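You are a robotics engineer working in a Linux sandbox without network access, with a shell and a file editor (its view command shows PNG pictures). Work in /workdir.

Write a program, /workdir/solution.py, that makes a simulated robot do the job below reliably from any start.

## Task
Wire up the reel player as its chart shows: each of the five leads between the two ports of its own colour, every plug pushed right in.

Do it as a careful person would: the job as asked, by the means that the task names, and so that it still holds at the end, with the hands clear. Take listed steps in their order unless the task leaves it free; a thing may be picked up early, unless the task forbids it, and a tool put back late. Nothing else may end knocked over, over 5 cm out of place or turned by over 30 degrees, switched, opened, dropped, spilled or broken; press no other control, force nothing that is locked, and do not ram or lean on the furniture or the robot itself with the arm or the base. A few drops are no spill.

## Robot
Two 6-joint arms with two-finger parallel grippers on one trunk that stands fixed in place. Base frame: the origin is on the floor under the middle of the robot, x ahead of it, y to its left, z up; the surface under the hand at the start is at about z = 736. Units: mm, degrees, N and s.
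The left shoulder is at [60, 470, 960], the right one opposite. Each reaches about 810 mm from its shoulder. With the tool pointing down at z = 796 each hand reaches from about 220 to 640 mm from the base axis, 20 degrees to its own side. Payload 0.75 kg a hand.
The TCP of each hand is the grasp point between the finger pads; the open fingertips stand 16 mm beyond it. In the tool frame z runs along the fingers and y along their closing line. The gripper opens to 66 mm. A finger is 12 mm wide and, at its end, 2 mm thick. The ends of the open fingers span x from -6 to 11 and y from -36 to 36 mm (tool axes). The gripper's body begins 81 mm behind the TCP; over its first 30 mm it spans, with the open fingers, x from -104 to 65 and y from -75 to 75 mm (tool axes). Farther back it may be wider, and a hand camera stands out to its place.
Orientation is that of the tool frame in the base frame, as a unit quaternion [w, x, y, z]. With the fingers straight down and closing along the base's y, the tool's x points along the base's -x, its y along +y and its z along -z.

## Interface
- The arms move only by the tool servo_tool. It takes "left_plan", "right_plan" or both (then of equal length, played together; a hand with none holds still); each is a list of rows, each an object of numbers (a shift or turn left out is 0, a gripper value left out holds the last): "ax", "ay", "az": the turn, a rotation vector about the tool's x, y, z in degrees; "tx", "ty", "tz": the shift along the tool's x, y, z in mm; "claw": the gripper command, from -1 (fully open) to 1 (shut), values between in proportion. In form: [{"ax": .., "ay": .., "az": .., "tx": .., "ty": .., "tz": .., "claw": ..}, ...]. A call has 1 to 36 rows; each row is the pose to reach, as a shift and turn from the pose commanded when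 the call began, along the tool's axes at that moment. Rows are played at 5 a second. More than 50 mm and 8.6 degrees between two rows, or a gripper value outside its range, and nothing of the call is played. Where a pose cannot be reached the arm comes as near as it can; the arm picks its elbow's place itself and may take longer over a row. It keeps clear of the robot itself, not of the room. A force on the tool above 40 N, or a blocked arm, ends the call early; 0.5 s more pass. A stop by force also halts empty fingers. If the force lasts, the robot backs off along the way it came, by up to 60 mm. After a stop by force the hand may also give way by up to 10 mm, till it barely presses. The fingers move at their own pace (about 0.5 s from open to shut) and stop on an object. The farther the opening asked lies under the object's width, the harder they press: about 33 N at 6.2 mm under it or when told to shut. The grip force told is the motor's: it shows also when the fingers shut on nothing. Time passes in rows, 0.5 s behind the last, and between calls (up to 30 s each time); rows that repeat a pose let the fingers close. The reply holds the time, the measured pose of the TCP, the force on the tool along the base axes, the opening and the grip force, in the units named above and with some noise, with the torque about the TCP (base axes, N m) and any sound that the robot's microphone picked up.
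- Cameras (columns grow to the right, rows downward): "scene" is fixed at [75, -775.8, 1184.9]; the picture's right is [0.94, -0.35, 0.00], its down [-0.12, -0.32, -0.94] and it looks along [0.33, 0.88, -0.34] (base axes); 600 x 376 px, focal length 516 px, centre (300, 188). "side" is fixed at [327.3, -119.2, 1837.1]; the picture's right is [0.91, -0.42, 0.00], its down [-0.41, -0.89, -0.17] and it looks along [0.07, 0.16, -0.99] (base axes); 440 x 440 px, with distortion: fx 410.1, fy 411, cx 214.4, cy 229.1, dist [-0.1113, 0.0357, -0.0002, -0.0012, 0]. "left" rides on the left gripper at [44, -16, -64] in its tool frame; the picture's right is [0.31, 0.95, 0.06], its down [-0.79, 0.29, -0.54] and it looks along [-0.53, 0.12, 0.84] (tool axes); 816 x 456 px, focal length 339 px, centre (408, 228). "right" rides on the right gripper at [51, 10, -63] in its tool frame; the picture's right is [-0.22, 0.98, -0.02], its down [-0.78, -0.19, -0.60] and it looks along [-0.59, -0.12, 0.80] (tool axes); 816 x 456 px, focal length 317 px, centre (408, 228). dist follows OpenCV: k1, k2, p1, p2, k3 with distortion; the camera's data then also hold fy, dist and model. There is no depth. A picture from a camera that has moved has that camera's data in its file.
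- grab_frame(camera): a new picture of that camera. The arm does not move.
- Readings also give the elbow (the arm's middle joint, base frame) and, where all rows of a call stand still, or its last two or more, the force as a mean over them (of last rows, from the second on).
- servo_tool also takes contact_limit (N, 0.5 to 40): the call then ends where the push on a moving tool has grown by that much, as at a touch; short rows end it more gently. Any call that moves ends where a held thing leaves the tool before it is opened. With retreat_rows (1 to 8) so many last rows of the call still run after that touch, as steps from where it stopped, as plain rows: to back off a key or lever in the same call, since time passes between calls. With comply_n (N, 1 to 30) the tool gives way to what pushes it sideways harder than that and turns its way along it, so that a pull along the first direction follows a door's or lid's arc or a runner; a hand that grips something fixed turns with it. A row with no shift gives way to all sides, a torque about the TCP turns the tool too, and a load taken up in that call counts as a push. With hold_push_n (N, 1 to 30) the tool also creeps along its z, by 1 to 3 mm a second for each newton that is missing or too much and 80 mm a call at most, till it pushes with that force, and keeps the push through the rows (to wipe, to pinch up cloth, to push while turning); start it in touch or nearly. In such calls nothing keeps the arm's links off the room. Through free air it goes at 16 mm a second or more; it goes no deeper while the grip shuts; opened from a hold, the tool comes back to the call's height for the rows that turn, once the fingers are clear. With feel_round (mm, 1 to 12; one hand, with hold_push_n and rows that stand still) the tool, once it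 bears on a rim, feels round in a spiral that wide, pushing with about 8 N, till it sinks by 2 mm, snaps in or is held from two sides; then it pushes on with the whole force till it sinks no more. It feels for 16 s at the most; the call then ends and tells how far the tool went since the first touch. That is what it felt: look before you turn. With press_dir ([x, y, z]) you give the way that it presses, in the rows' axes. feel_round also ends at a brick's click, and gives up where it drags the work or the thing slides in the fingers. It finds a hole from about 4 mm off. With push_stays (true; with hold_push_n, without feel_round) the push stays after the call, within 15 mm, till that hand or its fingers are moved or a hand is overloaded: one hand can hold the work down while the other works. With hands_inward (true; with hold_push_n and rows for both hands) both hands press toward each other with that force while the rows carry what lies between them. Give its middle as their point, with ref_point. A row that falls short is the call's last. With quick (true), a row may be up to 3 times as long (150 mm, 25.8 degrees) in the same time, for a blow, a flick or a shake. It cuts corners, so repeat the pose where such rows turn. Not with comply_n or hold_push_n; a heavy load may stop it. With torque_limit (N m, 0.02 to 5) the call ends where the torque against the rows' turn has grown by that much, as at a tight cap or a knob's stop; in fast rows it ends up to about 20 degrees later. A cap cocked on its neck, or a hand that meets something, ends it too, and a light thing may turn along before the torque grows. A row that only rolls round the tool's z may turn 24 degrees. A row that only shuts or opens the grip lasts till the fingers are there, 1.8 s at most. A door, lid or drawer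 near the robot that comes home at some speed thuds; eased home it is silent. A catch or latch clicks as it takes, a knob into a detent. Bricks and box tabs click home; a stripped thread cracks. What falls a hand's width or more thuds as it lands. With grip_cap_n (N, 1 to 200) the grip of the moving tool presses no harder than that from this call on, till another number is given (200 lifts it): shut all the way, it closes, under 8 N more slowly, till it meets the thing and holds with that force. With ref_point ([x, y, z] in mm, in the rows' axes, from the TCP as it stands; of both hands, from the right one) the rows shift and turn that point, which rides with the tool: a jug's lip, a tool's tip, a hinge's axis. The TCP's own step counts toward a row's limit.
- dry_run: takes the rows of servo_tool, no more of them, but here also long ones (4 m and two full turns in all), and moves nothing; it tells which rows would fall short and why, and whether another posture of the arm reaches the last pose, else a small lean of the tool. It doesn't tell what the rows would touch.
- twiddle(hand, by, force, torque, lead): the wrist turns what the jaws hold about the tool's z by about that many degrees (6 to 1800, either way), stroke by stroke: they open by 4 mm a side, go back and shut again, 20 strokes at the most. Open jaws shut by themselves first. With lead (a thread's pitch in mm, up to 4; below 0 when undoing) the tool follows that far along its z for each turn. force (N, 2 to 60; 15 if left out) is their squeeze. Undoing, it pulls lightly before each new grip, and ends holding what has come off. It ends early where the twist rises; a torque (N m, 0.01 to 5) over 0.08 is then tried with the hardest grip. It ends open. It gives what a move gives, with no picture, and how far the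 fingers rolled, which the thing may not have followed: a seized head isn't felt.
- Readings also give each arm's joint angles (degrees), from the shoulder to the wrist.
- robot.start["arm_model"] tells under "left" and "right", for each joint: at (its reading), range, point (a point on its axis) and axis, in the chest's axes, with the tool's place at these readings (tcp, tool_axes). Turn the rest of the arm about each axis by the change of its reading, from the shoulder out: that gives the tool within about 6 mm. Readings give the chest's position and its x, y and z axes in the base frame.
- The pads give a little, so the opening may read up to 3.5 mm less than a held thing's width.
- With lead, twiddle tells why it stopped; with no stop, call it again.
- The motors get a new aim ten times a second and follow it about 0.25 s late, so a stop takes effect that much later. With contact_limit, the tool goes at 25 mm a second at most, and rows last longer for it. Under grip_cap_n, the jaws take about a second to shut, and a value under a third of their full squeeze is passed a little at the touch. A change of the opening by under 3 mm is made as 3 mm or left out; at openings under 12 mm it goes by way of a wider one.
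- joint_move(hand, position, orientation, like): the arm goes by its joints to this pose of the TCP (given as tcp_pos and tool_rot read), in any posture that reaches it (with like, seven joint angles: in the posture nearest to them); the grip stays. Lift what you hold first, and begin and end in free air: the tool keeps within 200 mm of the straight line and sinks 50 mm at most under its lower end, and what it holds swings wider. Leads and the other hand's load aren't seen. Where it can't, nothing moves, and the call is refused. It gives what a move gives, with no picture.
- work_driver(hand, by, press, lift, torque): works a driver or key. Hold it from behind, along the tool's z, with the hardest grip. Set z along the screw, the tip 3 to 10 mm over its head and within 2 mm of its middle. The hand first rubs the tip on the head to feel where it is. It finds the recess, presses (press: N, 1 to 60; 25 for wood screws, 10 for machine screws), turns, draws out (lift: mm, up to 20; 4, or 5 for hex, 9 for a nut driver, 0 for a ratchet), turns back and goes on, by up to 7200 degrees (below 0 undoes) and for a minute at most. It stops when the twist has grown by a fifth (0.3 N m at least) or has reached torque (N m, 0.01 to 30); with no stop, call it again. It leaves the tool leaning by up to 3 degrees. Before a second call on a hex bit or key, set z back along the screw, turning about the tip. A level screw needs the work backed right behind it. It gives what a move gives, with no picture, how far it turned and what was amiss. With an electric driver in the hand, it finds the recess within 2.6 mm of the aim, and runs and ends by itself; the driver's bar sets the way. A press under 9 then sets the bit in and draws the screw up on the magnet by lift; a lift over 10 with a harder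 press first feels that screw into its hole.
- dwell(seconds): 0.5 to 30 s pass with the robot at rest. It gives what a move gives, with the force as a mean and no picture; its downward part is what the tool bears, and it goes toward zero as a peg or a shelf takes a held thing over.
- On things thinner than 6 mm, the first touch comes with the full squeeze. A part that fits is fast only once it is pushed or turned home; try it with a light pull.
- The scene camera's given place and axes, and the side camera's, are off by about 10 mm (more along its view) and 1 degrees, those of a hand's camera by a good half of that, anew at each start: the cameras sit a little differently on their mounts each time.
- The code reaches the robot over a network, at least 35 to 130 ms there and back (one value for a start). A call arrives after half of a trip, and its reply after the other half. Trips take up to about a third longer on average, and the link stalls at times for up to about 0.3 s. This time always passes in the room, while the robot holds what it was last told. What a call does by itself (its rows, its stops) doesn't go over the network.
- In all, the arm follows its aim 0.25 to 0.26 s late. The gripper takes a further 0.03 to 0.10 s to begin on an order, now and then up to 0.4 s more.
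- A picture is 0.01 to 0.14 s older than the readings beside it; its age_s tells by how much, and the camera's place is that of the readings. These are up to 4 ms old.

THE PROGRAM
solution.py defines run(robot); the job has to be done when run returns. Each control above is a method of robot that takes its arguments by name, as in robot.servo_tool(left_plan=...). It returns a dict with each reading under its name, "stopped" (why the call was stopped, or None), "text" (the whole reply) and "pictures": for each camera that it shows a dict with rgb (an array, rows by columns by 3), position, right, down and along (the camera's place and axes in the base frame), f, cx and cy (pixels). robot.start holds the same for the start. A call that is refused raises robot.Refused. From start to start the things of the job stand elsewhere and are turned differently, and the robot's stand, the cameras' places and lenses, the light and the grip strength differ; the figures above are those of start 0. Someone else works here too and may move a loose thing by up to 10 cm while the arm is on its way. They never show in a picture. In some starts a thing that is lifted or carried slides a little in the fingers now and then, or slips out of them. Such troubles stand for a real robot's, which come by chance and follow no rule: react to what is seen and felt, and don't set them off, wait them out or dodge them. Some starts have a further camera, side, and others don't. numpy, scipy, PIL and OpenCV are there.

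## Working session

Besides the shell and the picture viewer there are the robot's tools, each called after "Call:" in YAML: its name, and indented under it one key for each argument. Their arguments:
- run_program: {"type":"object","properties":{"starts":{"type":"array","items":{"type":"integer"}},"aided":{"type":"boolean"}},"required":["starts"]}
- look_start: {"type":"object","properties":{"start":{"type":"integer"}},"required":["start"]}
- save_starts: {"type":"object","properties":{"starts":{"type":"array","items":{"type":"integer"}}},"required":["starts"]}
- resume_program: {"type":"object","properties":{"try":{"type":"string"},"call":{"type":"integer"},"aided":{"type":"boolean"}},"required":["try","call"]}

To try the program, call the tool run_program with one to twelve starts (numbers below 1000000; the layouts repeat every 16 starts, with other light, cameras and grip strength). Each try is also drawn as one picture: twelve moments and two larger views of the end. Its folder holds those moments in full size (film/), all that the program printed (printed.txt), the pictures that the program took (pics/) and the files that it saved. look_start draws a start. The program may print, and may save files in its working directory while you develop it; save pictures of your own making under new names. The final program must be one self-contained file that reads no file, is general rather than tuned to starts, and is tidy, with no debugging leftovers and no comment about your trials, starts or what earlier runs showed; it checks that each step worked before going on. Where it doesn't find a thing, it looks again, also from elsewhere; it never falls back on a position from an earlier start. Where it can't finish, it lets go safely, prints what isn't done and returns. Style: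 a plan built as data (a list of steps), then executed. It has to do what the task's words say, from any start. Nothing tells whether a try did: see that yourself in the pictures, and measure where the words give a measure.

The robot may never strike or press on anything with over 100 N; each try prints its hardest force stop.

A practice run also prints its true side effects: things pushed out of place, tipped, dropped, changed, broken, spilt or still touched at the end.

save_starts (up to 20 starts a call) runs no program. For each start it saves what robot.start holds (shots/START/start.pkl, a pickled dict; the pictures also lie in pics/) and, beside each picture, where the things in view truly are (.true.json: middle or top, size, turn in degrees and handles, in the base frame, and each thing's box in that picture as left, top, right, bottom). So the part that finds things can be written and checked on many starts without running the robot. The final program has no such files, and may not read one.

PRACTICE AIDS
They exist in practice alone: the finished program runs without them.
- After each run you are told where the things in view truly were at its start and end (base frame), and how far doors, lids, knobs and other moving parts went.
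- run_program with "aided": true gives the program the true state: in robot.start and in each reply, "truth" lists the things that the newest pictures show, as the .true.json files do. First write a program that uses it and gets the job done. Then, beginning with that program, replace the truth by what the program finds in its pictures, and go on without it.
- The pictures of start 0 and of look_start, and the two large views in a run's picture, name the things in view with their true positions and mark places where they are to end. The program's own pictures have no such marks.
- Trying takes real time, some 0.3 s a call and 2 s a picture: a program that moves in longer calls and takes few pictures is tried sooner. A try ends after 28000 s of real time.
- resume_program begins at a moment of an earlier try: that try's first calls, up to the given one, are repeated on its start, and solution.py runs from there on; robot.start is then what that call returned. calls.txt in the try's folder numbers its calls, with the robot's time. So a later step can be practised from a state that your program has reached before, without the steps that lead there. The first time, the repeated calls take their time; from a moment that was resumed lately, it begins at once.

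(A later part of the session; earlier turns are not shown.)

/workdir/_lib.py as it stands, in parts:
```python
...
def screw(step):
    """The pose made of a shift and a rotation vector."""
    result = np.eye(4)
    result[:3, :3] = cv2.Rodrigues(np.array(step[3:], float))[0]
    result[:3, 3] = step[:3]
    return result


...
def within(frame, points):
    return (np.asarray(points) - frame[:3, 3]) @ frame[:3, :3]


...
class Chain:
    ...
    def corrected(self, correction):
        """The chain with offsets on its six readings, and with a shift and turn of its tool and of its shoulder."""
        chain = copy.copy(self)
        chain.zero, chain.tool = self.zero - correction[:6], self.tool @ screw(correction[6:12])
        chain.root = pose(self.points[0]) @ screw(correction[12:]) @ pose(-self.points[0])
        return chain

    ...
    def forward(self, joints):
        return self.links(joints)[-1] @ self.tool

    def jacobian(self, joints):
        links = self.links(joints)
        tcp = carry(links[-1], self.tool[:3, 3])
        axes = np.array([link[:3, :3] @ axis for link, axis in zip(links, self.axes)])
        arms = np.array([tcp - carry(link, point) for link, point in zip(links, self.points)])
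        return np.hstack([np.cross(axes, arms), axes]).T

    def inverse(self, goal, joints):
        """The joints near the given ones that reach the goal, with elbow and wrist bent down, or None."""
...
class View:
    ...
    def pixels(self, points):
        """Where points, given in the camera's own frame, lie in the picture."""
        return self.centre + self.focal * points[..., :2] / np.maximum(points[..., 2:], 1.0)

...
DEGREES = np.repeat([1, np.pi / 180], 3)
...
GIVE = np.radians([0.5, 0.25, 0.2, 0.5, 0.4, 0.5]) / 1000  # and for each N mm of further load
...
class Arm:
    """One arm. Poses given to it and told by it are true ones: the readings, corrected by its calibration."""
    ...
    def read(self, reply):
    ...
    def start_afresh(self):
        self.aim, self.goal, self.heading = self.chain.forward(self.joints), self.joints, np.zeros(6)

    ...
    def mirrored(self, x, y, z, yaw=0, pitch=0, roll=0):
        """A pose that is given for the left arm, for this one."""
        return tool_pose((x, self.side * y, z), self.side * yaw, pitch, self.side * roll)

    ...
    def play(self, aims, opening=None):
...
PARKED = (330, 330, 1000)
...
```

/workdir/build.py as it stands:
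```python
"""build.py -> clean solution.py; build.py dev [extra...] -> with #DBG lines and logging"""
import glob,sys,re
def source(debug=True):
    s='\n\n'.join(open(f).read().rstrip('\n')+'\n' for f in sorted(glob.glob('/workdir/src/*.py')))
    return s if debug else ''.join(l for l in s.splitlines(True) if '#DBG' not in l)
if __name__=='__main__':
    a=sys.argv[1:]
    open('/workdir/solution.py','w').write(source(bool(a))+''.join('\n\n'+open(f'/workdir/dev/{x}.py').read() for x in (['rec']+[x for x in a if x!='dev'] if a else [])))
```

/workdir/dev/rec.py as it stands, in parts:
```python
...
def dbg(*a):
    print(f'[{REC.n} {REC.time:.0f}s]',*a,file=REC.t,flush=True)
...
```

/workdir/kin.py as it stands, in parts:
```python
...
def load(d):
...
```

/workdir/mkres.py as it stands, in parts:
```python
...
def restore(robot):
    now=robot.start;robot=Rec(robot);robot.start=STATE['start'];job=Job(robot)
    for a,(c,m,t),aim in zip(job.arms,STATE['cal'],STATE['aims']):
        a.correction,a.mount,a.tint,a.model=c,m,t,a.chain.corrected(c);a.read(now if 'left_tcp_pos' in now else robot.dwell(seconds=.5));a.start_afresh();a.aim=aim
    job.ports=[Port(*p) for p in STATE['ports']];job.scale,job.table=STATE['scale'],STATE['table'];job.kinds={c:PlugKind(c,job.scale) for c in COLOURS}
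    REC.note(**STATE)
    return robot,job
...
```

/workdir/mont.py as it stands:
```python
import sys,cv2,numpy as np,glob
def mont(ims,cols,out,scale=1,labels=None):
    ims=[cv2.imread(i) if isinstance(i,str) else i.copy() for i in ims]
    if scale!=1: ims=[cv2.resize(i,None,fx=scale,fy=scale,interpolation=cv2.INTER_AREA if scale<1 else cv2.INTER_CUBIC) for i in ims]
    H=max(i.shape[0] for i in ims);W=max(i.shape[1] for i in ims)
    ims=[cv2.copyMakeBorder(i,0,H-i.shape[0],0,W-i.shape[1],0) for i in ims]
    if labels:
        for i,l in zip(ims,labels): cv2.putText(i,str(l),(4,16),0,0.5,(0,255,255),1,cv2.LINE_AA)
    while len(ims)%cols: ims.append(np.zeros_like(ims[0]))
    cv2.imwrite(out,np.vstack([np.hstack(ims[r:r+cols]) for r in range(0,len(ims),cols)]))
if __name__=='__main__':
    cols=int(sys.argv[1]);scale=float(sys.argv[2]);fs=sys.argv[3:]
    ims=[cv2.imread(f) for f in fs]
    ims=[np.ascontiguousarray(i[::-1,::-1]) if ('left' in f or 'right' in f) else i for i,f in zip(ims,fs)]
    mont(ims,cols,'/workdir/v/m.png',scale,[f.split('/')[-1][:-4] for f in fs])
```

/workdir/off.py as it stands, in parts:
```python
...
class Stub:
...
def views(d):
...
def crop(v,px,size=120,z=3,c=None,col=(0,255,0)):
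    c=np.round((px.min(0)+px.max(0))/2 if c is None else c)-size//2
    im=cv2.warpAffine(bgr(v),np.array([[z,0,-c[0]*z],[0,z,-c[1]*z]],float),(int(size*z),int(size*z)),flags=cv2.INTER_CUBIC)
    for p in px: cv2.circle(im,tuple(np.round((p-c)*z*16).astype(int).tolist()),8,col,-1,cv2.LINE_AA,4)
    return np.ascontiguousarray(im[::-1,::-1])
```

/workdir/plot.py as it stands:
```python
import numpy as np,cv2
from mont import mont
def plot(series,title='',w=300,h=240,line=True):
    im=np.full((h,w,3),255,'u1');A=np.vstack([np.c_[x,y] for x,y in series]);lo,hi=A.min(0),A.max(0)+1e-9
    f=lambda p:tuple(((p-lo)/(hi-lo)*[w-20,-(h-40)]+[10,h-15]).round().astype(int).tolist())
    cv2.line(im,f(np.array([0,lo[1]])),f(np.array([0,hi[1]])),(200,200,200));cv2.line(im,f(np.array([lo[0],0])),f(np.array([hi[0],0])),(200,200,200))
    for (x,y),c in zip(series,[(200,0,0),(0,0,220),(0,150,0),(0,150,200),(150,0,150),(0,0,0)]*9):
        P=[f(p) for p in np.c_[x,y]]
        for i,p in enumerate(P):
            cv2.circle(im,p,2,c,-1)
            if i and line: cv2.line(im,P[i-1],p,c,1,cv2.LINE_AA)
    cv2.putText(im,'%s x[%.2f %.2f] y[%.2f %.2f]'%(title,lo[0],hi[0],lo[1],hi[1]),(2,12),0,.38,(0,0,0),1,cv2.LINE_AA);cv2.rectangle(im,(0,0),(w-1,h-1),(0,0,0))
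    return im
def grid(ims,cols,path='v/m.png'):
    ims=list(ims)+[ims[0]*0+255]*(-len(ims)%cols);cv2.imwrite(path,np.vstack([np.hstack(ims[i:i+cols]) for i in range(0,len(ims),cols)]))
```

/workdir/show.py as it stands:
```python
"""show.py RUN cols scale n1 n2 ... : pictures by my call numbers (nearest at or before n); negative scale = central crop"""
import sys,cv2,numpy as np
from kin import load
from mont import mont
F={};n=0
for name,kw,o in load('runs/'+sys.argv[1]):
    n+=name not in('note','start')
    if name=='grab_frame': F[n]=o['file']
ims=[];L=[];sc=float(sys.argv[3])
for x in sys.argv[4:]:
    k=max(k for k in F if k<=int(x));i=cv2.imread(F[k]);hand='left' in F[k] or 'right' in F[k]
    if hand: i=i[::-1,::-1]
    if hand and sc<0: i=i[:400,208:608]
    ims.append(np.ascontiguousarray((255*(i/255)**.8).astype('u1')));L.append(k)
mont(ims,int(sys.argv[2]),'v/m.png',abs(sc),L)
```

```bash
cd /workdir && export OPENBLAS_NUM_THREADS=1; cat runs/014_start1/dbg.txt; cat > c15.py <<'E'
from off import *
from plot import *
def track(d):
    L=load(d);r=Stub(L[0][2]);A={h:Arm(r,h) for h in('left','right')};D={h:[] for h in A};n=0
    row=lambda w:screw(np.array([w[k] for k in('tx','ty','tz','ax','ay','az')])*DEGREES)
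    for name,kw,o in L[1:]:
        n+=name!='note'
        if name=='joint_move': a=A[kw['hand']];a.aim=a.mirrored(*PARKED)
        if name!='servo_tool': continue
        h='left' if 'left_plan' in kw else 'right';a=A[h];P=kw[h+'_plan'];prev=a.aim@row(P[min(2,len(P)-1)]);a.aim=a.aim@row(P[-1]);a.read(o)
        if len(P)!=11 or P[-1]!=P[-2]: continue
        q=a.chain.inverse(a.aim,a.joints);J=a.chain.jacobian(a.joints);tau=J.T@np.r_[np.array(o.get(h+'_mean force',a.force))/1000,o[h+'_wrist_torque']]
        D[h].append(np.r_[np.degrees(q-a.joints),np.sign(q-a.chain.inverse(prev,q)),-tau,np.degrees(a.joints)])
    return {h:np.array(x) for h,x in D.items()}
for s in(1,3):
  for h,X in track(f'runs/014_start{s}').items():
    print(s,h)
    for Y in X.reshape(6,8,-1):
        e,sg=Y[:,:6],Y[:,6:12];m=e.mean(0);f=(e*sg).mean(0);t=Y[:,12:18];print(Y[0,18:].round(),'sag',m,'stick',f,'sd',(e-m-f*sg).std(0,ddof=2),'tau',(t*sg).mean(0)[:3])
E
python3 c15.py
```

```text
[2 3s] ['time_s: 2.8']
1 left
[ 32.  -3. 116.  -0.  68.  32.] sag [-0.04 -0.73 -0.41  0.05  0.03 -0.02] stick [ 0.15  0.65  0.44  0.06  0.15 -0.04] sd [0.14 0.08 0.12 0.18 0.13 0.23] tau [0.08 0.17 2.53]
[ 56.  49.  61. -38.  56.  73.] sag [ 0.03 -1.34 -0.54 -0.12  0.07 -0.11] stick [0.08 1.02 0.54 0.2  0.16 0.11] sd [0.1  0.2  0.31 0.2  0.25 0.31] tau [0.07 1.35 2.34]
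[ 28.  18. 107. -13.  41.  37.] sag [-0.05 -0.99 -0.39  0.11 -0.08 -0.14] stick [0.16 0.7  0.3  0.15 0.27 0.06] sd [0.09 0.12 0.16 0.18 0.16 0.27] tau [-0.04  0.17  2.96]
[ 50.  32.  91. -41.  42.  77.] sag [ 0.02 -1.13 -0.47 -0.26 -0.12  0.1 ] stick [0.08 0.82 0.24 0.1  0.16 0.03] sd [0.04 0.1  0.2  0.14 0.2  0.17] tau [0.31 2.   1.35]
[ 53.  24. 113. -43.  45. 104.] sag [-0.02 -0.97 -0.33 -0.07 -0.06 -0.09] stick [0.11 0.7  0.3  0.15 0.29 0.21] sd [0.07 0.1  0.16 0.16 0.09 0.17] tau [0.35 1.67 1.58]
[ 13.  16. 110.  -5.  40.  17.] sag [-0.02 -0.91 -0.43 -0.03 -0.07 -0.05] stick [0.22 0.67 0.41 0.21 0.33 0.31] sd [0.08 0.13 0.19 0.17 0.17 0.3 ] tau [0.19 0.69 2.59]
1 right
[ 32.  -3. 116.   0.  68.  32.] sag [ 0.04 -0.72 -0.44 -0.02  0.08  0.08] stick [0.12 0.5  0.35 0.13 0.19 0.17] sd [0.11 0.14 0.13 0.14 0.13 0.23] tau [0.08 0.56 2.  ]
[ 56.  47.  62. -37.  56.  72.] sag [ 0.01 -1.23 -0.62 -0.24 -0.03  0.08] stick [0.11 0.84 0.36 0.12 0.22 0.03] sd [0.1  0.16 0.38 0.2  0.24 0.27] tau [0.15 1.39 1.93]
[ 29.  19. 107. -13.  41.  37.] sag [-0.05 -0.96 -0.41  0.04 -0.03 -0.03] stick [0.09 0.69 0.39 0.25 0.1  0.23] sd [0.11 0.04 0.19 0.29 0.14 0.3 ] tau [0.2  1.15 2.04]
[ 50.  30.  92. -40.  42.  77.] sag [ 0.   -1.18 -0.44 -0.11  0.04 -0.05] stick [0.13 0.78 0.36 0.23 0.15 0.08] sd [0.06 0.09 0.17 0.13 0.18 0.12] tau [0.63 1.57 1.98]
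[ 53.  22. 114. -43.  44. 104.] sag [ 0.03 -0.91 -0.38 -0.15  0.02  0.03] stick [0.14 0.65 0.31 0.23 0.26 0.23] sd [0.08 0.1  0.16 0.22 0.09 0.29] tau [0.13 1.05 1.78]
[ 14.  15. 110.  -6.  41.  17.] sag [-0.03 -0.87 -0.41 -0.01 -0.06 -0.08] stick [0.14 0.63 0.31 0.11 0.09 0.15] sd [0.06 0.16 0.2  0.22 0.2  0.23] tau [0.14 0.89 1.99]
3 left
[ 32.  -3. 116.  -0.  68.  32.] sag [-0.07 -0.68 -0.42  0.06 -0.02 -0.08] stick [0.14 0.58 0.42 0.13 0.25 0.15] sd [0.04 0.09 0.09 0.11 0.11 0.17] tau [0.16 0.17 2.45]
[ 56.  49.  61. -37.  57.  72.] sag [-0.02 -1.4  -0.45 -0.25 -0.06  0.02] stick [0.16 1.07 0.28 0.27 0.33 0.12] sd [0.07 0.2  0.35 0.24 0.2  0.28] tau [0.33 1.65 1.61]
[ 28.  18. 107. -13.  41.  37.] sag [ 0.04 -1.   -0.38 -0.11 -0.01  0.11] stick [0.12 0.72 0.29 0.09 0.21 0.26] sd [0.09 0.07 0.15 0.19 0.27 0.25] tau [-0.04  0.23  2.88]
[ 50.  32.  92. -41.  42.  77.] sag [-0.   -1.07 -0.54 -0.05  0.07 -0.13] stick [0.12 0.81 0.3  0.27 0.21 0.2 ] sd [0.09 0.06 0.17 0.21 0.21 0.19] tau [0.48 2.12 1.65]
[ 54.  24. 113. -43.  45. 105.] sag [-0.01 -0.87 -0.39 -0.13  0.08  0.12] stick [ 0.18  0.76  0.35  0.08  0.21 -0.02] sd [0.07 0.1  0.12 0.16 0.11 0.22] tau [0.32 1.57 1.31]
[ 14.  16. 110.  -5.  40.  17.] sag [ 0.03 -0.96 -0.4  -0.09 -0.04  0.16] stick [0.24 0.66 0.32 0.27 0.22 0.14] sd [0.04 0.1  0.21 0.12 0.2  0.25] tau [0.24 0.77 2.39]
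3 right
[ 32.  -3. 116.   0.  68.  32.] sag [ 0.09 -0.66 -0.48 -0.03 -0.04  0.13] stick [0.13 0.55 0.31 0.18 0.19 0.04] sd [0.06 0.09 0.08 0.09 0.04 0.14] tau [0.09 0.53 1.82]
[ 55.  47.  62. -37.  56.  72.] sag [ 0.03 -1.45 -0.29 -0.28 -0.07  0.16] stick [0.15 0.93 0.24 0.22 0.1  0.04] sd [0.08 0.13 0.23 0.18 0.2  0.16] tau [0.14 1.38 2.18]
[ 28.  19. 107. -13.  41.  38.] sag [-0.01 -0.95 -0.48 -0.05  0.02 -0.06] stick [0.22 0.72 0.31 0.23 0.17 0.33] sd [0.13 0.12 0.19 0.29 0.15 0.26] tau [0.22 1.25 2.03]
[ 50.  30.  92. -40.  43.  77.] sag [-0.01 -1.1  -0.46 -0.11 -0.06  0.  ] stick [0.15 0.88 0.29 0.17 0.07 0.05] sd [0.05 0.11 0.24 0.16 0.23 0.27] tau [0.62 1.68 1.92]
[ 54.  22. 114. -43.  44. 105.] sag [ 0.03 -0.91 -0.39 -0.11  0.06 -0.02] stick [0.21 0.77 0.29 0.22 0.13 0.08] sd [0.07 0.1  0.18 0.16 0.15 0.27] tau [0.19 1.19 1.73]
[ 14.  15. 110.  -6.  41.  18.] sag [-0.   -0.96 -0.36  0.12 -0.11 -0.06] stick [ 0.12  0.69  0.45  0.16  0.2  -0.07] sd [0.11 0.15 0.19 0.25 0.28 0.34] tau [0.09 1.02 1.96]
```

```bash
cd /workdir && export OPENBLAS_NUM_THREADS=1
cat > dev/e9.py <<'E'
def pin(a,G):
    x,y,z,w=Rotation.from_matrix(G[:3,:3]).as_quat()
    a.read(a.robot.joint_move(hand=a.name,position=G[:3,3].tolist(),orientation=[w,x,y,z]));a.start_afresh();a.aim=G
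def run(robot):
    robot,job=restore(robot);a=job.arms[0];rng=np.random.default_rng(0);D=[]
    S=job.ports[1].frame
    q0=a.joints.copy()
    def sag(q): return np.radians([0,-.00215*abs(a.chain.jacobian(q)[2,1]),-.42,0,0,0])
    try: pin(a,a.chain.forward(q0+sag(q0)))
    except Exception as e: dbg(e)
    G=np.radians([.9,.45,.17,1,.4,1])/1000
    def push(F,noise):
        q=a.joints.copy();J=a.chain.jacobian(q);c=q0+sag(q)+G*(F@J[:3])+noise
        try: a.play([a.chain.forward(c)]*6)
        except Setback as e: dbg(e);return
        J=a.chain.jacobian(a.joints);w=np.r_[np.array(a.reply['left_mean force'])/1000,a.reply['left_wrist_torque']]
        D.append(np.r_[np.degrees(c-a.joints-sag(q)),-w@J,-w[:3]@J[:3]]);dbg(F,-w[:3]*1000,-w[3:]*10,np.degrees(a.joints-q0))
    for f in(0,4,8,12,16,20,24,20,16,12,8,4,0): push(f*S[:3,0],0)
    for i in range(20): push(S[:3,:3]@[12,rng.uniform(-6,6),rng.uniform(-4,4)],0)
    push(np.zeros(3),0)
    pickle.dump(D,open('d.pkl','wb'))
E
python3 mkres.py 010_start1 652 && python3 build.py dev state e9
```

```text
(no output)
```

Call:
resume_program:
  try: "010_start1"
  call: 652
  aided: true

```text
start 1: the program ran to its end; ended at 815 s after 35 calls; force stops 0; side effects: rs white lead b is still touched; picture: runs/015_start1/film.png
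truly, at the start (base frame, mm): red sound lead middle [301.0, -83.0, 741.0]; red sound plug middle [427.0, -84.0, 744.0], turned -101.0 degrees; red sound plug middle [409.0, -149.0, 744.0], turned -103.0 degrees; blue usb lead middle [316.0, -53.0, 742.0]; blue usb plug middle [401.0, 37.0, 743.0], turned -61.0 degrees; blue usb plug middle [437.0, -25.0, 743.0], turned -60.0 degrees; white sound lead middle [265.0, 198.0, 741.0]; white sound plug middle [385.0, 237.0, 744.0], turned -89.0 degrees; white sound plug middle [387.0, 165.0, 744.0], turned -89.0 degrees; green power lead middle [358.0, -361.0, 741.0]; green power plug middle [439.0, -270.0, 744.0], turned -54.0 degrees; green power plug middle [481.0, -328.0, 744.0], turned -54.0 degrees; yellow video lead middle [324.0, 333.0, 741.0]; yellow video plug middle [444.0, 364.0, 744.0], turned -92.0 degrees; yellow video plug middle [442.0, 292.0, 744.0], turned -92.0 degrees; tiny paintbrush middle [348.0, -439.0, 780.0], turned 97.0 degrees
truly, at the end (base frame, mm): red sound lead middle [301.0, -82.0, 741.0]; red sound plug middle [427.0, -83.0, 744.0], turned -106.0 degrees; red sound plug middle [408.0, -149.0, 744.0], turned -104.0 degrees; blue usb lead middle [358.0, -7.0, 744.0]; blue usb plug middle [496.0, 50.0, 772.0], turned -78.0 degrees; blue usb plug middle [440.0, -25.0, 743.0], turned -57.0 degrees; white sound lead middle [336.0, 140.0, 750.0]; white sound plug middle [388.0, 237.0, 744.0], turned -68.0 degrees; white sound plug middle [494.0, 144.0, 779.0], turned -83.0 degrees; green power lead middle [358.0, -361.0, 741.0]; green power plug middle [439.0, -270.0, 744.0], turned -54.0 degrees; green power plug middle [481.0, -328.0, 744.0], turned -54.0 degrees; yellow video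 lead middle [324.0, 333.0, 741.0]; yellow video plug middle [444.0, 364.0, 744.0], turned -92.0 degrees; yellow video plug middle [442.0, 292.0, 744.0], turned -92.0 degrees; tiny paintbrush middle [348.0, -439.0, 780.0], turned 97.0 degrees
```

```bash
cd /workdir && export OPENBLAS_NUM_THREADS=1; cat runs/015_start1/dbg.txt; python3 - <<'E'
import pickle
from plot import *
X=np.array(pickle.load(open('runs/015_start1/d.pkl','rb')))
grid([plot([(X[:,j],X[:,6+j]),(X[:,j],X[:,12+j])],f'J{j+1}',line=False) for j in range(6)],3)
for j in range(6): print(j,np.polyfit(X[:,6+j],X[:,j],1),np.polyfit(X[:,12+j],X[:,j],1))
E
```

```text
[2 763s] [0.0 0.0 0.0] [1.8 -1.5 -0.7] [1.3 1.3 1.5] [-0.0 0.0 0.0 -0.1 0.0 -0.1]
[3 765s] [4.0 0.4 0.0] [2.5 3.2 0.9] [-1.2 -1.8 -1.7] [-0.1 -0.0 -0.0 0.2 0.0 -0.3]
[4 766s] [8.0 0.9 0.0] [7.8 1.3 2.2] [1.6 -1.6 -0.0] [-0.0 0.0 -0.1 0.3 0.0 -0.3]
[5 768s] [11.9 1.3 0.0] [9.5 3.5 3.6] [2.2 -2.5 0.1] [-0.0 0.0 0.0 0.0 -0.0 -0.0]
[6 770s] [15.9 1.7 0.0] [12.2 6.6 4.6] [2.3 -4.1 0.5] [-0.0 -0.0 -0.0 0.3 -0.0 -0.1]
[7 772s] [19.9 2.1 0.0] [14.1 10.0 5.3] [-0.1 -5.4 -1.7] [0.0 0.0 -0.2 0.3 0.1 -0.2]
[8 773s] stopped in row 3 (left hand): the arm was blocked; the commanded pose is now the measured one
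[8 773s] a move was refused: row 1 steps farther than a row can; nothing moved
[8 773s] a move was refused: row 1 steps farther than a row can; nothing moved
[9 775s] [11.9 1.3 0.0] [9.4 3.8 9.4] [0.3 -4.2 -0.2] [-0.0 -0.0 -0.0 0.2 0.0 -0.2]
[10 776s] [8.0 0.9 0.0] [5.3 4.8 8.2] [-1.5 -2.9 -1.6] [-0.1 -0.1 0.0 0.3 0.0 0.1]
[11 778s] [4.0 0.4 0.0] [2.0 3.7 7.0] [-1.9 -1.1 -0.4] [-0.1 -0.0 -0.0 0.3 0.0 0.2]
[12 780s] [0.0 0.0 0.0] [-2.4 2.2 6.5] [0.9 0.9 1.1] [0.0 -0.0 0.1 -0.2 0.1 0.6]
[13 782s] [11.8 2.9 -1.8] [11.5 4.2 5.9] [-2.6 -2.0 -0.6] [0.0 -0.0 0.1 -0.2 -0.1 0.2]
[14 784s] [12.5 -4.2 -3.9] [6.0 4.6 3.9] [-3.4 -0.3 -1.1] [-0.0 -0.0 0.1 -0.0 -0.1 0.1]
[15 785s] [11.5 5.0 3.3] [4.3 14.9 13.4] [2.5 -3.4 0.8] [-0.0 -0.0 0.1 -0.0 -0.1 0.2]
[16 787s] [11.8 2.6 1.8] [7.0 9.8 11.9] [-0.4 -1.6 0.2] [-0.0 -0.0 0.1 -0.0 -0.1 0.1]
[17 789s] [11.9 1.8 3.5] [4.0 12.1 14.0] [1.4 -3.6 -0.7] [-0.0 -0.0 0.1 -0.0 -0.1 0.1]
[18 791s] [11.5 5.1 -4.0] [17.4 -0.2 1.5] [1.4 0.3 2.5] [-0.1 -0.0 -0.1 0.5 0.1 -0.5]
[19 792s] [11.5 5.5 -3.7] [14.9 3.4 0.6] [-0.8 -3.3 -0.7] [-0.1 -0.1 -0.1 0.5 0.1 -0.3]
[20 794s] [11.6 4.0 -2.6] [10.7 6.9 3.5] [-2.1 -2.6 -1.0] [-0.1 -0.0 -0.1 0.5 0.0 -0.3]
[21 796s] [11.5 5.6 0.3] [14.2 4.1 7.4] [1.9 -1.4 2.3] [-0.1 -0.0 -0.0 0.5 -0.0 -0.4]
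[22 798s] [12.2 -1.1 -0.6] [7.7 6.8 6.5] [-1.6 -3.8 -2.7] [-0.1 -0.1 0.0 0.3 -0.2 0.3]
[23 799s] [12.5 -4.3 -3.0] [7.1 2.1 6.2] [-0.8 -4.7 -2.2] [-0.0 -0.1 0.1 0.1 -0.1 0.8]
[24 801s] [11.7 3.3 1.2] [10.2 7.1 9.9] [-1.9 -0.9 0.6] [-0.0 -0.0 0.0 0.1 0.0 -0.1]
[25 803s] [11.8 2.7 -0.9] [11.2 4.6 6.7] [-1.5 -0.5 0.4] [-0.0 -0.0 0.0 0.1 -0.0 -0.1]
[26 805s] [11.3 7.2 3.8] [9.9 11.2 12.0] [-0.7 -3.9 -2.3] [-0.0 -0.0 0.0 0.1 0.0 -0.1]
[27 806s] [11.7 3.5 1.2] [12.6 4.9 8.7] [-0.8 -2.2 0.1] [-0.0 -0.0 0.0 0.1 0.0 -0.1]
[28 808s] [11.7 3.5 -0.9] [14.1 2.6 5.8] [1.0 -3.4 -0.1] [-0.1 -0.1 -0.0 0.3 -0.0 -0.2]
[29 810s] [12.4 -3.1 1.8] [12.4 -3.0 13.6] [0.7 -0.9 2.3] [-0.0 -0.0 -0.1 0.3 0.1 -0.2]
[30 812s] [11.9 1.6 -1.5] [13.8 0.4 6.3] [-2.7 -0.7 -0.2] [-0.1 -0.0 -0.0 0.3 0.1 -0.3]
[31 814s] [11.9 1.1 3.1] [8.3 6.2 13.4] [0.8 -4.0 -0.1] [-0.1 -0.0 -0.0 0.3 0.0 -0.1]
[32 815s] [11.4 6.5 -1.1] [15.9 2.2 5.2] [3.7 -2.8 1.0] [-0.0 -0.0 -0.1 0.3 0.2 -0.0]
[32 815s] a move was refused: row 1 steps farther than a row can; nothing moved
0 [0.79190565 0.15015145] [0.77786334 0.08924018]
1 [0.18231762 0.39500347] [0.18420275 0.37366532]
2 [ 0.02562576 -0.26610464] [ 0.01979948 -0.28791401]
3 [ 0.79294721 -0.00979729] [ 0.84580215 -0.0295921 ]
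4 [ 0.10974378 -0.09468267] [ 0.09108917 -0.09409242]
5 [0.87945625 0.01889421] [-2.46260102e+02  6.40101311e-02]
```

View /workdir/v/m.png

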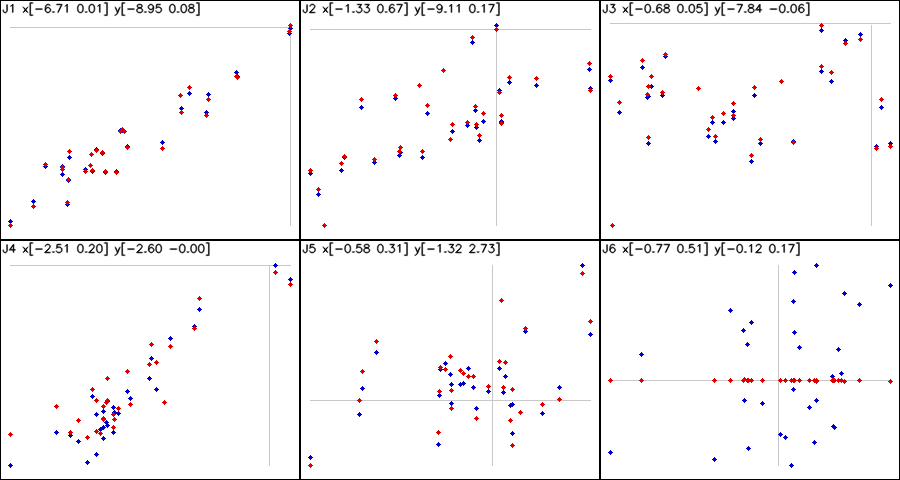

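```bash
cd /workdir && export OPENBLAS_NUM_THREADS=1; grep -A32 " blue right\| blue left" runs/009_start1/dbg.txt | cut -c1-130 | tail -24; python3 - <<'E'
from off import *
A,V=views('runs/010_start1');L=load('runs/010_start1');N=[k for n,k,o in L if n=='note'][0]
for a,(c,m,t) in zip(A.values(),N['cal']): a.correction,a.mount,a.tint,a.model=c,m,t,a.chain.corrected(c)
ims=[]
for n,p in((108,4),(752,7),(1067,1),(1309,3),(880,8),(672,6)):
    v=[v for v in V if v.n==n][0];px=v.pixels(within(v.camera,N['ports'][p][1][:3,3]))[None]
    v.rgb=(255*(v.rgb/255.)**.6).astype('u1');ims.append(crop(v,px[:0],110,4,c=px[0]))
mont(ims,3,'v/m.png',1,list(range(6)))
E
```

```text
[189 235s] blue right 20 tip 8.978126666805954
[192 240s]  fit [448.65 -20.98 745.57  45.22   0.31  -0.07] 0.9671922763355446 1.0
[194 242s]  fit [448.48 -21.01 745.74  45.24   0.31   0.05] 0.9486996466985861 1.0
[198 246s]  settle 1 [ 0.03  0.34 -0.36]
[199 246s]  fit [448.51 -21.12 745.29  44.99  -0.12  -0.84] 0.7346980723330027
[200 248s]  shut 16.0 [-0.46 -0.31 -0.08 -0.2   0.06  0.17]
[202 249s]  held [ 0.32 -0.12  0.14 -0.06  0.83  0.06] 0.8639150620946299 0.8275862068965517
[204 252s]  held [-0.42  0.15  0.6   0.09 -0.01  0.17] 0.84 []
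[206 254s]  held [-0.37  0.12  0.54  0.05 -0.03  0.27] 0.87 []
[208 255s]  held [-0.52  0.18  0.63  0.09 -0.02  0.28] 0.87 []
[211 259s]   -4 [-4.77 -0.03  0.21] [-0.15 -0.27  0.26] [-10.12  -7.84   1.4 ] []
[212 260s]   -1 [-1.61  0.37 -0.76] [-0.09 -0.29  0.02] [-10.53  -6.99   1.9 ] []
[213 261s]   2 [ 0.06  1.13 -0.59] [-0.11 -0.41 -0.09] [-12.47  -7.27   3.4 ] []
[214 262s]   6 [ 2.11  0.84 -0.53] [-0.53 -0.9  -0.34] [-17.02  -9.29   6.7 ] []
[215 264s]   10 [ 3.63  0.82 -0.5 ] [-0.47 -0.91 -0.58] [-22.13 -13.65   8.  ] []
[216 265s]   14 [ 7.76  0.7  -0.94] [-0.27 -1.05 -0.72] [-22.65 -13.8    9.9 ] ['heard: snap']
[217 266s]   18 [ 8.85  0.52 -1.24] [-0.12 -1.42 -1.08] [-28.86 -16.23  11.3 ] []
[218 267s]   stopped in row 3 (right hand): the force on the tool passed its limit at 40 N (the readings are from after the stop);
[219 267s]  held [-0.76  0.1   1.34 -0.29  1.87  0.68] 0.8846614133094538
[226 275s] white left 25 tip 13.415591571089358
```

View /workdir/v/m.png

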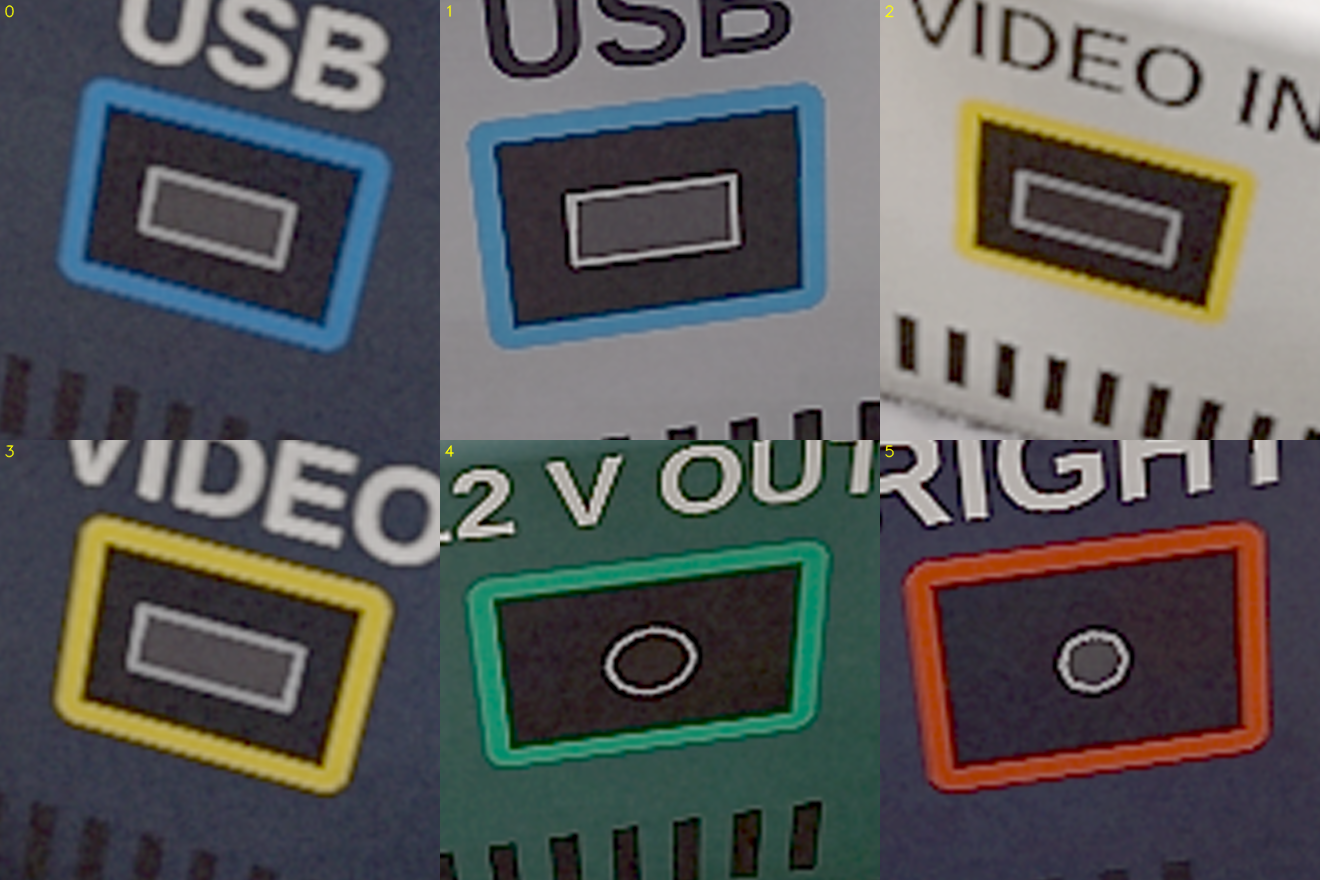

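```bash
cd /workdir && awk -F'[][ ]' '($2>=134 && $2<=430)' runs/010_start1/dbg.txt | grep -B1 -A1 " 4.5 0" | grep -v "^--" | sed 's/  */ /g' | awk '{printf "%s %s %s %s | ", $1,$5,$6,$7; if(NR%3==0) print $10,$11,$12}' | head -30;  grep " held" runs/010_start1/dbg.txt | head -16 | awk '{printf "%s %s %s %s %s| ", $4,$5,$6,$7,$8}'; grep -A22 " yellow left" runs/009_start1/dbg.txt | cut -c1-130 | tail -12
```

```text
[139 [-2.7 0.8 1.0] | [140 [-0.5 -1.3 1.6] | [141 [-0.6 -1.4 1.4] | [-7.0 6.0 -5.0]
[149 [-2.9 0.6 1.1] | [150 [-0.0 -1.3 1.0] | [151 [-0.0 -1.4 1.0] | [-7.0 3.0 0.0]
[159 [-2.7 -0.2 2.1] | [160 [0.1 -1.2 2.3] | [161 [-0.0 -1.3 2.4] | [-2.0 -4.0 -6.0]
[169 [-1.9 -0.7 1.6] | [170 [-0.9 -1.9 1.0] | [173 -0.2 -0.8 -0.0 | 0.93 0.78 
[178 [-2.0 0.6 1.4] | [179 [-0.5 -1.9 1.6] | [180 [-0.7 -1.9 1.7] | [-8.0 8.0 -3.0]
[188 [-1.9 -1.4 3.6] | [189 [-1.0 -2.0 1.5] | [192 -0.1 -1.7 0.3 | 0.92 0.79 
[197 [-3.2 -0.6 1.2] | [198 [-1.1 -2.1 1.0] | [201 -0.1 -1.8 0.4 | 0.92 0.79 
[206 [-2.4 -0.0 1.7] | [207 [-1.0 -1.8 1.2] | [210 -0.1 -1.9 0.5 | 0.92 0.79 
[215 [-1.5 -1.4 2.5] | [216 [-1.1 -1.8 2.0] | [219 -0.2 -2.7 0.2 | 0.94 0.79 
[224 [-2.1 -0.5 1.8] | [225 [-1.0 -1.8 0.9] | [228 -0.3 -2.7 -0.0 | 0.95 0.79 
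[233 [-1.9 0.3 -0.1] | [234 [-0.6 -1.8 0.5] | [235 [-0.8 -2.0 0.5] | [-13.0 12.0 6.0]
[243 [-1.5 -1.2 2.3] | [244 [-0.9 -2.0 2.0] | [247 -0.4 -3.2 -0.2 | 0.95 0.77 
[250 [-3.3 -0.6 0.1] | [251 [-0.7 -1.7 0.4] | [252 [-0.8 -1.7 0.6] | [-13.0 15.0 5.0]
[256 [-3.0 -0.4 0.4] | [257 [-1.1 -2.1 0.7] | [257 plug does not | the port 
[309 [-3.5 0.3 -0.3] | [310 [-0.2 -1.2 1.1] | [311 [-0.3 -1.4 0.9] | [-9.0 7.0 1.0]
[319 [-2.1 0.9 1.8] | [320 [0.0 -1.4 2.0] | [321 [-0.1 -1.6 1.8] | [-4.0 -0.0 -4.0]
[329 [-1.2 -0.8 3.0] | [330 [0.2 -1.3 2.5] | [331 [0.1 -0.6 2.5] | [-7.0 9.0 -8.0]
[339 [-2.3 -2.0 2.1] | [340 [-1.3 -4.7 -0.6] | [343 -0.3 -2.7 0.1 | 0.92 0.80 
[348 [-1.7 -0.4 3.1] | [349 [-0.5 -1.3 2.1] | [350 [-0.6 -1.5 2.1] | [-10.0 10.0 -5.0]
[358 [-1.6 -0.9 1.9] | [359 [-1.0 -1.8 2.0] | [362 -0.3 -4.1 -0.1 | 0.93 0.80 
[367 [-3.4 -0.0 1.2] | [368 [-1.3 -1.9 0.8] | [371 -0.3 -4.1 0.0 | 0.93 0.80 
[376 [-1.8 -0.4 1.4] | [377 [-1.0 -1.5 0.9] | [380 -0.4 -4.1 -0.0 | 0.91 0.80 
[381 [-1.6 -0.1 -0.7] | [382 [-1.0 -1.2 -1.0] | [385 -0.3 -3.3 0.1 | 0.91 0.80 
[390 [-2.6 -2.4 2.5] | [391 [-0.6 -1.6 1.8] | [392 [-0.7 -1.4 2.1] | [-8.0 9.0 -5.0]
[400 [-2.1 -0.1 1.1] | [401 [-0.9 -1.5 0.9] | [404 -0.3 -3.8 0.3 | 0.92 0.81 
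[409 [-1.9 -1.6 1.9] | [410 [-1.6 -1.9 0.5] | [413 -0.3 -3.8 0.3 | 0.92 0.81 
[418 [-2.6 -0.8 1.8] | [419 [-1.5 -2.0 1.1] | [422 -0.3 -4.1 0.1 | 0.93 0.80 
[427 [-2.9 0.2 0.5] | [428 [-1.2 -1.4 0.8] | [428 plug does not | the port 
[-1.9 -0.1 0.4 0.0 -0.7| [-2.3 -0.3 0.7 -0.3 -0.3| [-2.4 -0.4 0.3 -0.3 -2.0| [-2.2 -0.3 0.2 -0.3 -1.9| [-2.3 -0.2 -0.7 -0.0 -5.3| [-2.4 -0.2 -0.8 -0.0 -5.9| [-2.5 -0.3 -1.2 -0.1 -7.5| [-2.7 -0.1 -1.7 0.3 -9.6| [-2.8 -0.1 -1.8 0.4 -10.1| [-3.0 -0.1 -1.9 0.5 -10.8| [-3.1 -0.2 -2.7 0.2 -13.8| [-3.1 -0.3 -2.7 -0.0 -13.8| [-3.1 -0.3 -2.5 0.0 -13.1| [-3.3 -0.4 -3.2 -0.2 -15.8| [-3.4 -0.4 -3.0 -0.3 -15.2| [-1.8 -0.3 -1.0 -0.6 -1.1| [95 137s]   -1 [-1.11 -1.42  0.39] [ 0.01 -0.13  0.06] [-5.91  6.59  5.3 ] []
[96 138s]   2 [-0.96 -1.46  0.12] [ 0.11 -0.29  0.  ] [-13.37   8.32   9.8 ] []
[97 139s]   6 [-0.75 -1.84 -0.65] [ 0.04 -0.43  0.15] [-20.14  12.59  12.5 ] []
[98 140s]   10 [-0.63 -2.2  -2.8 ] [ 0.08 -0.78  0.26] [-21.71  13.87  14.  ] []
[99 141s]   14 [-0.35 -2.33 -5.2 ] [-0.18 -1.02  0.51] [-25.02  15.74  12.2 ] []
[100 141s]  held [-1.33  0.25  2.83  0.77  9.35 -0.37] 0.893798448041099
[107 151s] green right 15 tip 9.081323525045104
[110 157s]  fit [ 491.39 -323.98  745.51   34.95    0.33   23.  ] 0.8784365443876119 1.0
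[112 158s]  fit [ 490.23 -324.01  746.17   35.49   -0.34   40.25] 0.8915547485273848 1.0
[120 165s]  settle 4 [-0.4   1.38 -1.13]
[121 165s]  fit [ 490.35 -323.91  745.89   35.5     0.61   39.7 ] 0.8437245636704426
[122 167s]  shut 11.1 [ 0.77 -2.    1.18 -0.3   0.12 -0.29]
```

```bash
cd /workdir && export OPENBLAS_NUM_THREADS=1
python3 - <<'E'
from off import *
L=load('runs/010_start1');n=0
for name,kw,o in L:
    n+=name not in('note','start')
    if o.get('heard'): print(n,o['heard'],end=' | ')
E
python3 show.py 010_start1 3 0.6 757 760 763 799 805 816 1314 1320 1326 1349 1385 1417 1420 1432 1439
```

```text
649 snap | 716 snap | 1044 snap | 1104 snap | 1170 snap | 
```

View /workdir/v/m.png

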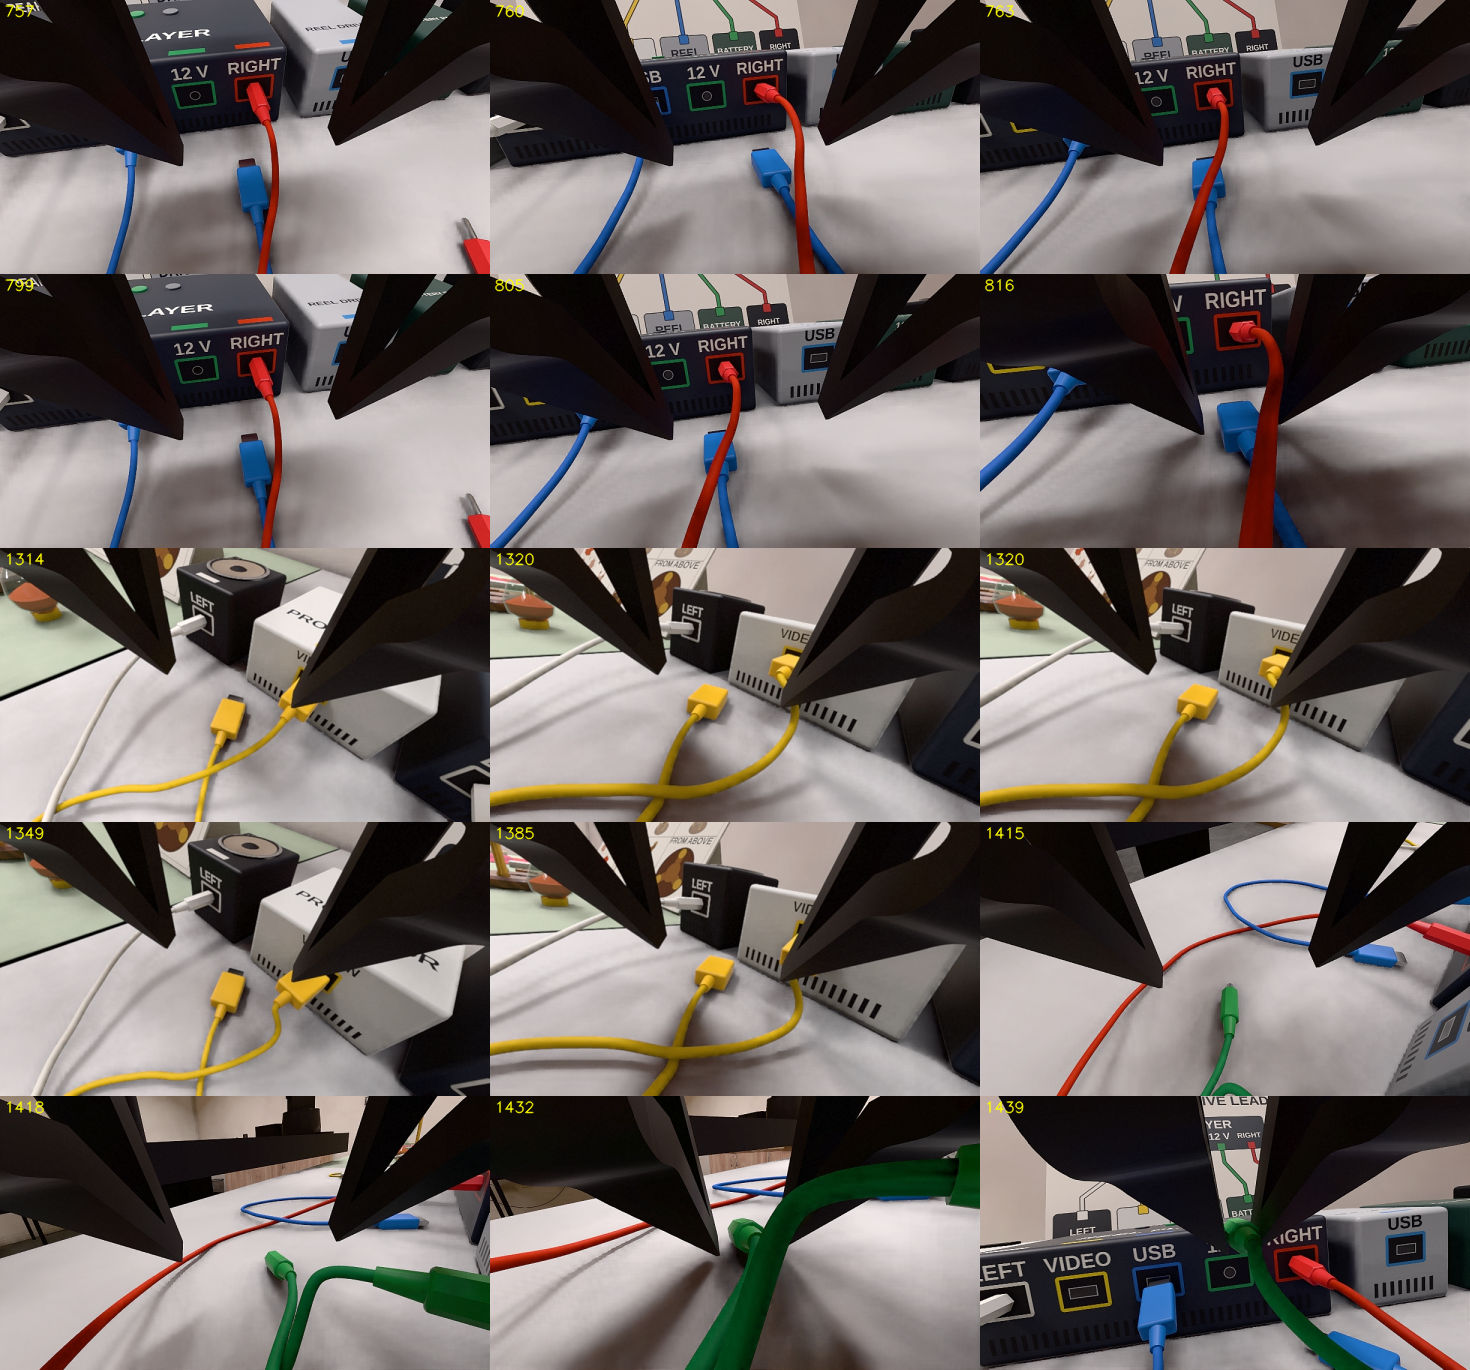

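```bash
cd /workdir && export OPENBLAS_NUM_THREADS=1; ls shots | tr '\n' ' '; ls shots/0 shots/0/pics; python3 - <<'E'
import json,glob,numpy as np
from kin import load
print([ (o['left_ft_force'],o['left_tcp_pos']) for n,k,o in load('runs/015_start1') if o.get('stopped')])
for s in range(16):
    T={}
    for f in glob.glob(f'shots/{s}/pics/*.true.json'):
        d=json.load(open(f));d=d if isinstance(d,list) else d.get('things',d)
        for t in d: T[t['name'],tuple(t.get('centre',t.get('top',[])))]=t
    P=np.array([c for (n,c) in T if 'plug' in n]);a,b=P[P[:,1].argmax()],P[P[:,1].argmin()]
    print(s,a[:2].astype(int),b[:2].astype(int),[(n[-9:],int(c[0]),int(c[1]),[int(x) for x in t['size']],int(t['foot_top_z'][1]-a[2]+5)) for (n,c),t in T.items() if 'plug' not in n and 'lead' not in n and t['foot_top_z'][1]>a[2]+35 and abs(c[1])<560 and c[0]<620])
E
```

```text
0 1 10 11 12 13 14 15 2 3 4 5 6 7 8 9 shots/0:
pics
start.pkl

shots/0/pics:
000_left.json
000_left.png
000_left.true.json
000_right.json
000_right.png
000_right.true.json
000_scene.json
000_scene.png
000_scene.true.json
000_side.json
000_side.png
000_side.true.json
pic count 0 1
[([-5.1, 5.1, 0.8], [494.7, 143.3, 793.4])]
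0 [399 402] [ 538 -281] [('aintbrush', 360, -425, [15, 15, 79], 83)]
1 [444 364] [ 481 -328] [('aintbrush', 348, -439, [14, 14, 76], 79)]
2 [526 256] [ 388 -381] []
3 [376 245] [ 450 -437] [('aintbrush', 249, -501, [15, 15, 81], 85)]
4 [415 351] [ 610 -282] [('aintbrush', 417, -383, [14, 14, 76], 80)]
5 [391 339] [ 395 -295] [('aintbrush', 267, -399, [14, 14, 75], 78)]
6 [447 328] [ 486 -300] [('aintbrush', 386, -411, [14, 14, 75], 78)]
7 [371 398] [ 506 -261] [('aintbrush', 397, -388, [15, 15, 81], 85)]
8 [402 295] [ 446 -410] [('aintbrush', 275, -480, [15, 15, 81], 84)]
9 [385 306] [ 411 -292] [('hourglass', 394, 525, [45, 45, 138], 137)]
10 [413 271] [ 429 -380] [('aintbrush', 267, -482, [14, 14, 75], 79)]
11 [448 283] [ 429 -284] [('aintbrush', 323, -440, [13, 13, 72], 75)]
12 [376 270] [ 428 -420] [('hourglass', 493, 446, [46, 46, 141], 140)]
13 [460 344] [ 471 -358] [('aintbrush', 327, -442, [14, 14, 75], 78)]
14 [496 262] [ 431 -277] [('aintbrush', 235, -492, [15, 15, 80], 84)]
15 [414 284] [ 347 -318] [('aintbrush', 320, -455, [15, 15, 79], 83)]
```

```bash
cd /workdir && export OPENBLAS_NUM_THREADS=1; python3 - <<'E'
import cv2,os,numpy as np
from mont import mont
S=[s for s in range(16) if os.path.exists(f'shots/{s}/pics/000_side.png')];print(S)
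ims=[]
for s in range(16):
    i=cv2.imread(f'shots/{s}/pics/000_scene.png');i=(255*(i/np.percentile(i,99)).clip(0,1)**.8).astype('u1');ims.append(cv2.resize(i,(480,300),interpolation=cv2.INTER_AREA))
mont(ims,4,'v/m.png',1,list(range(16)))
E
ls runs/014_start2/film
```

```text
[0, 1, 2, 3, 4, 5, 6, 7, 8, 9, 10, 11, 12, 13, 14, 15]
00_0s.png
01_18s.png
02_42s.png
03_59s.png
04_76s.png
05_98s.png
06_119s.png
07_153s.png
08_183s.png
09_217s.png
10_271s.png
11_308s.png
```

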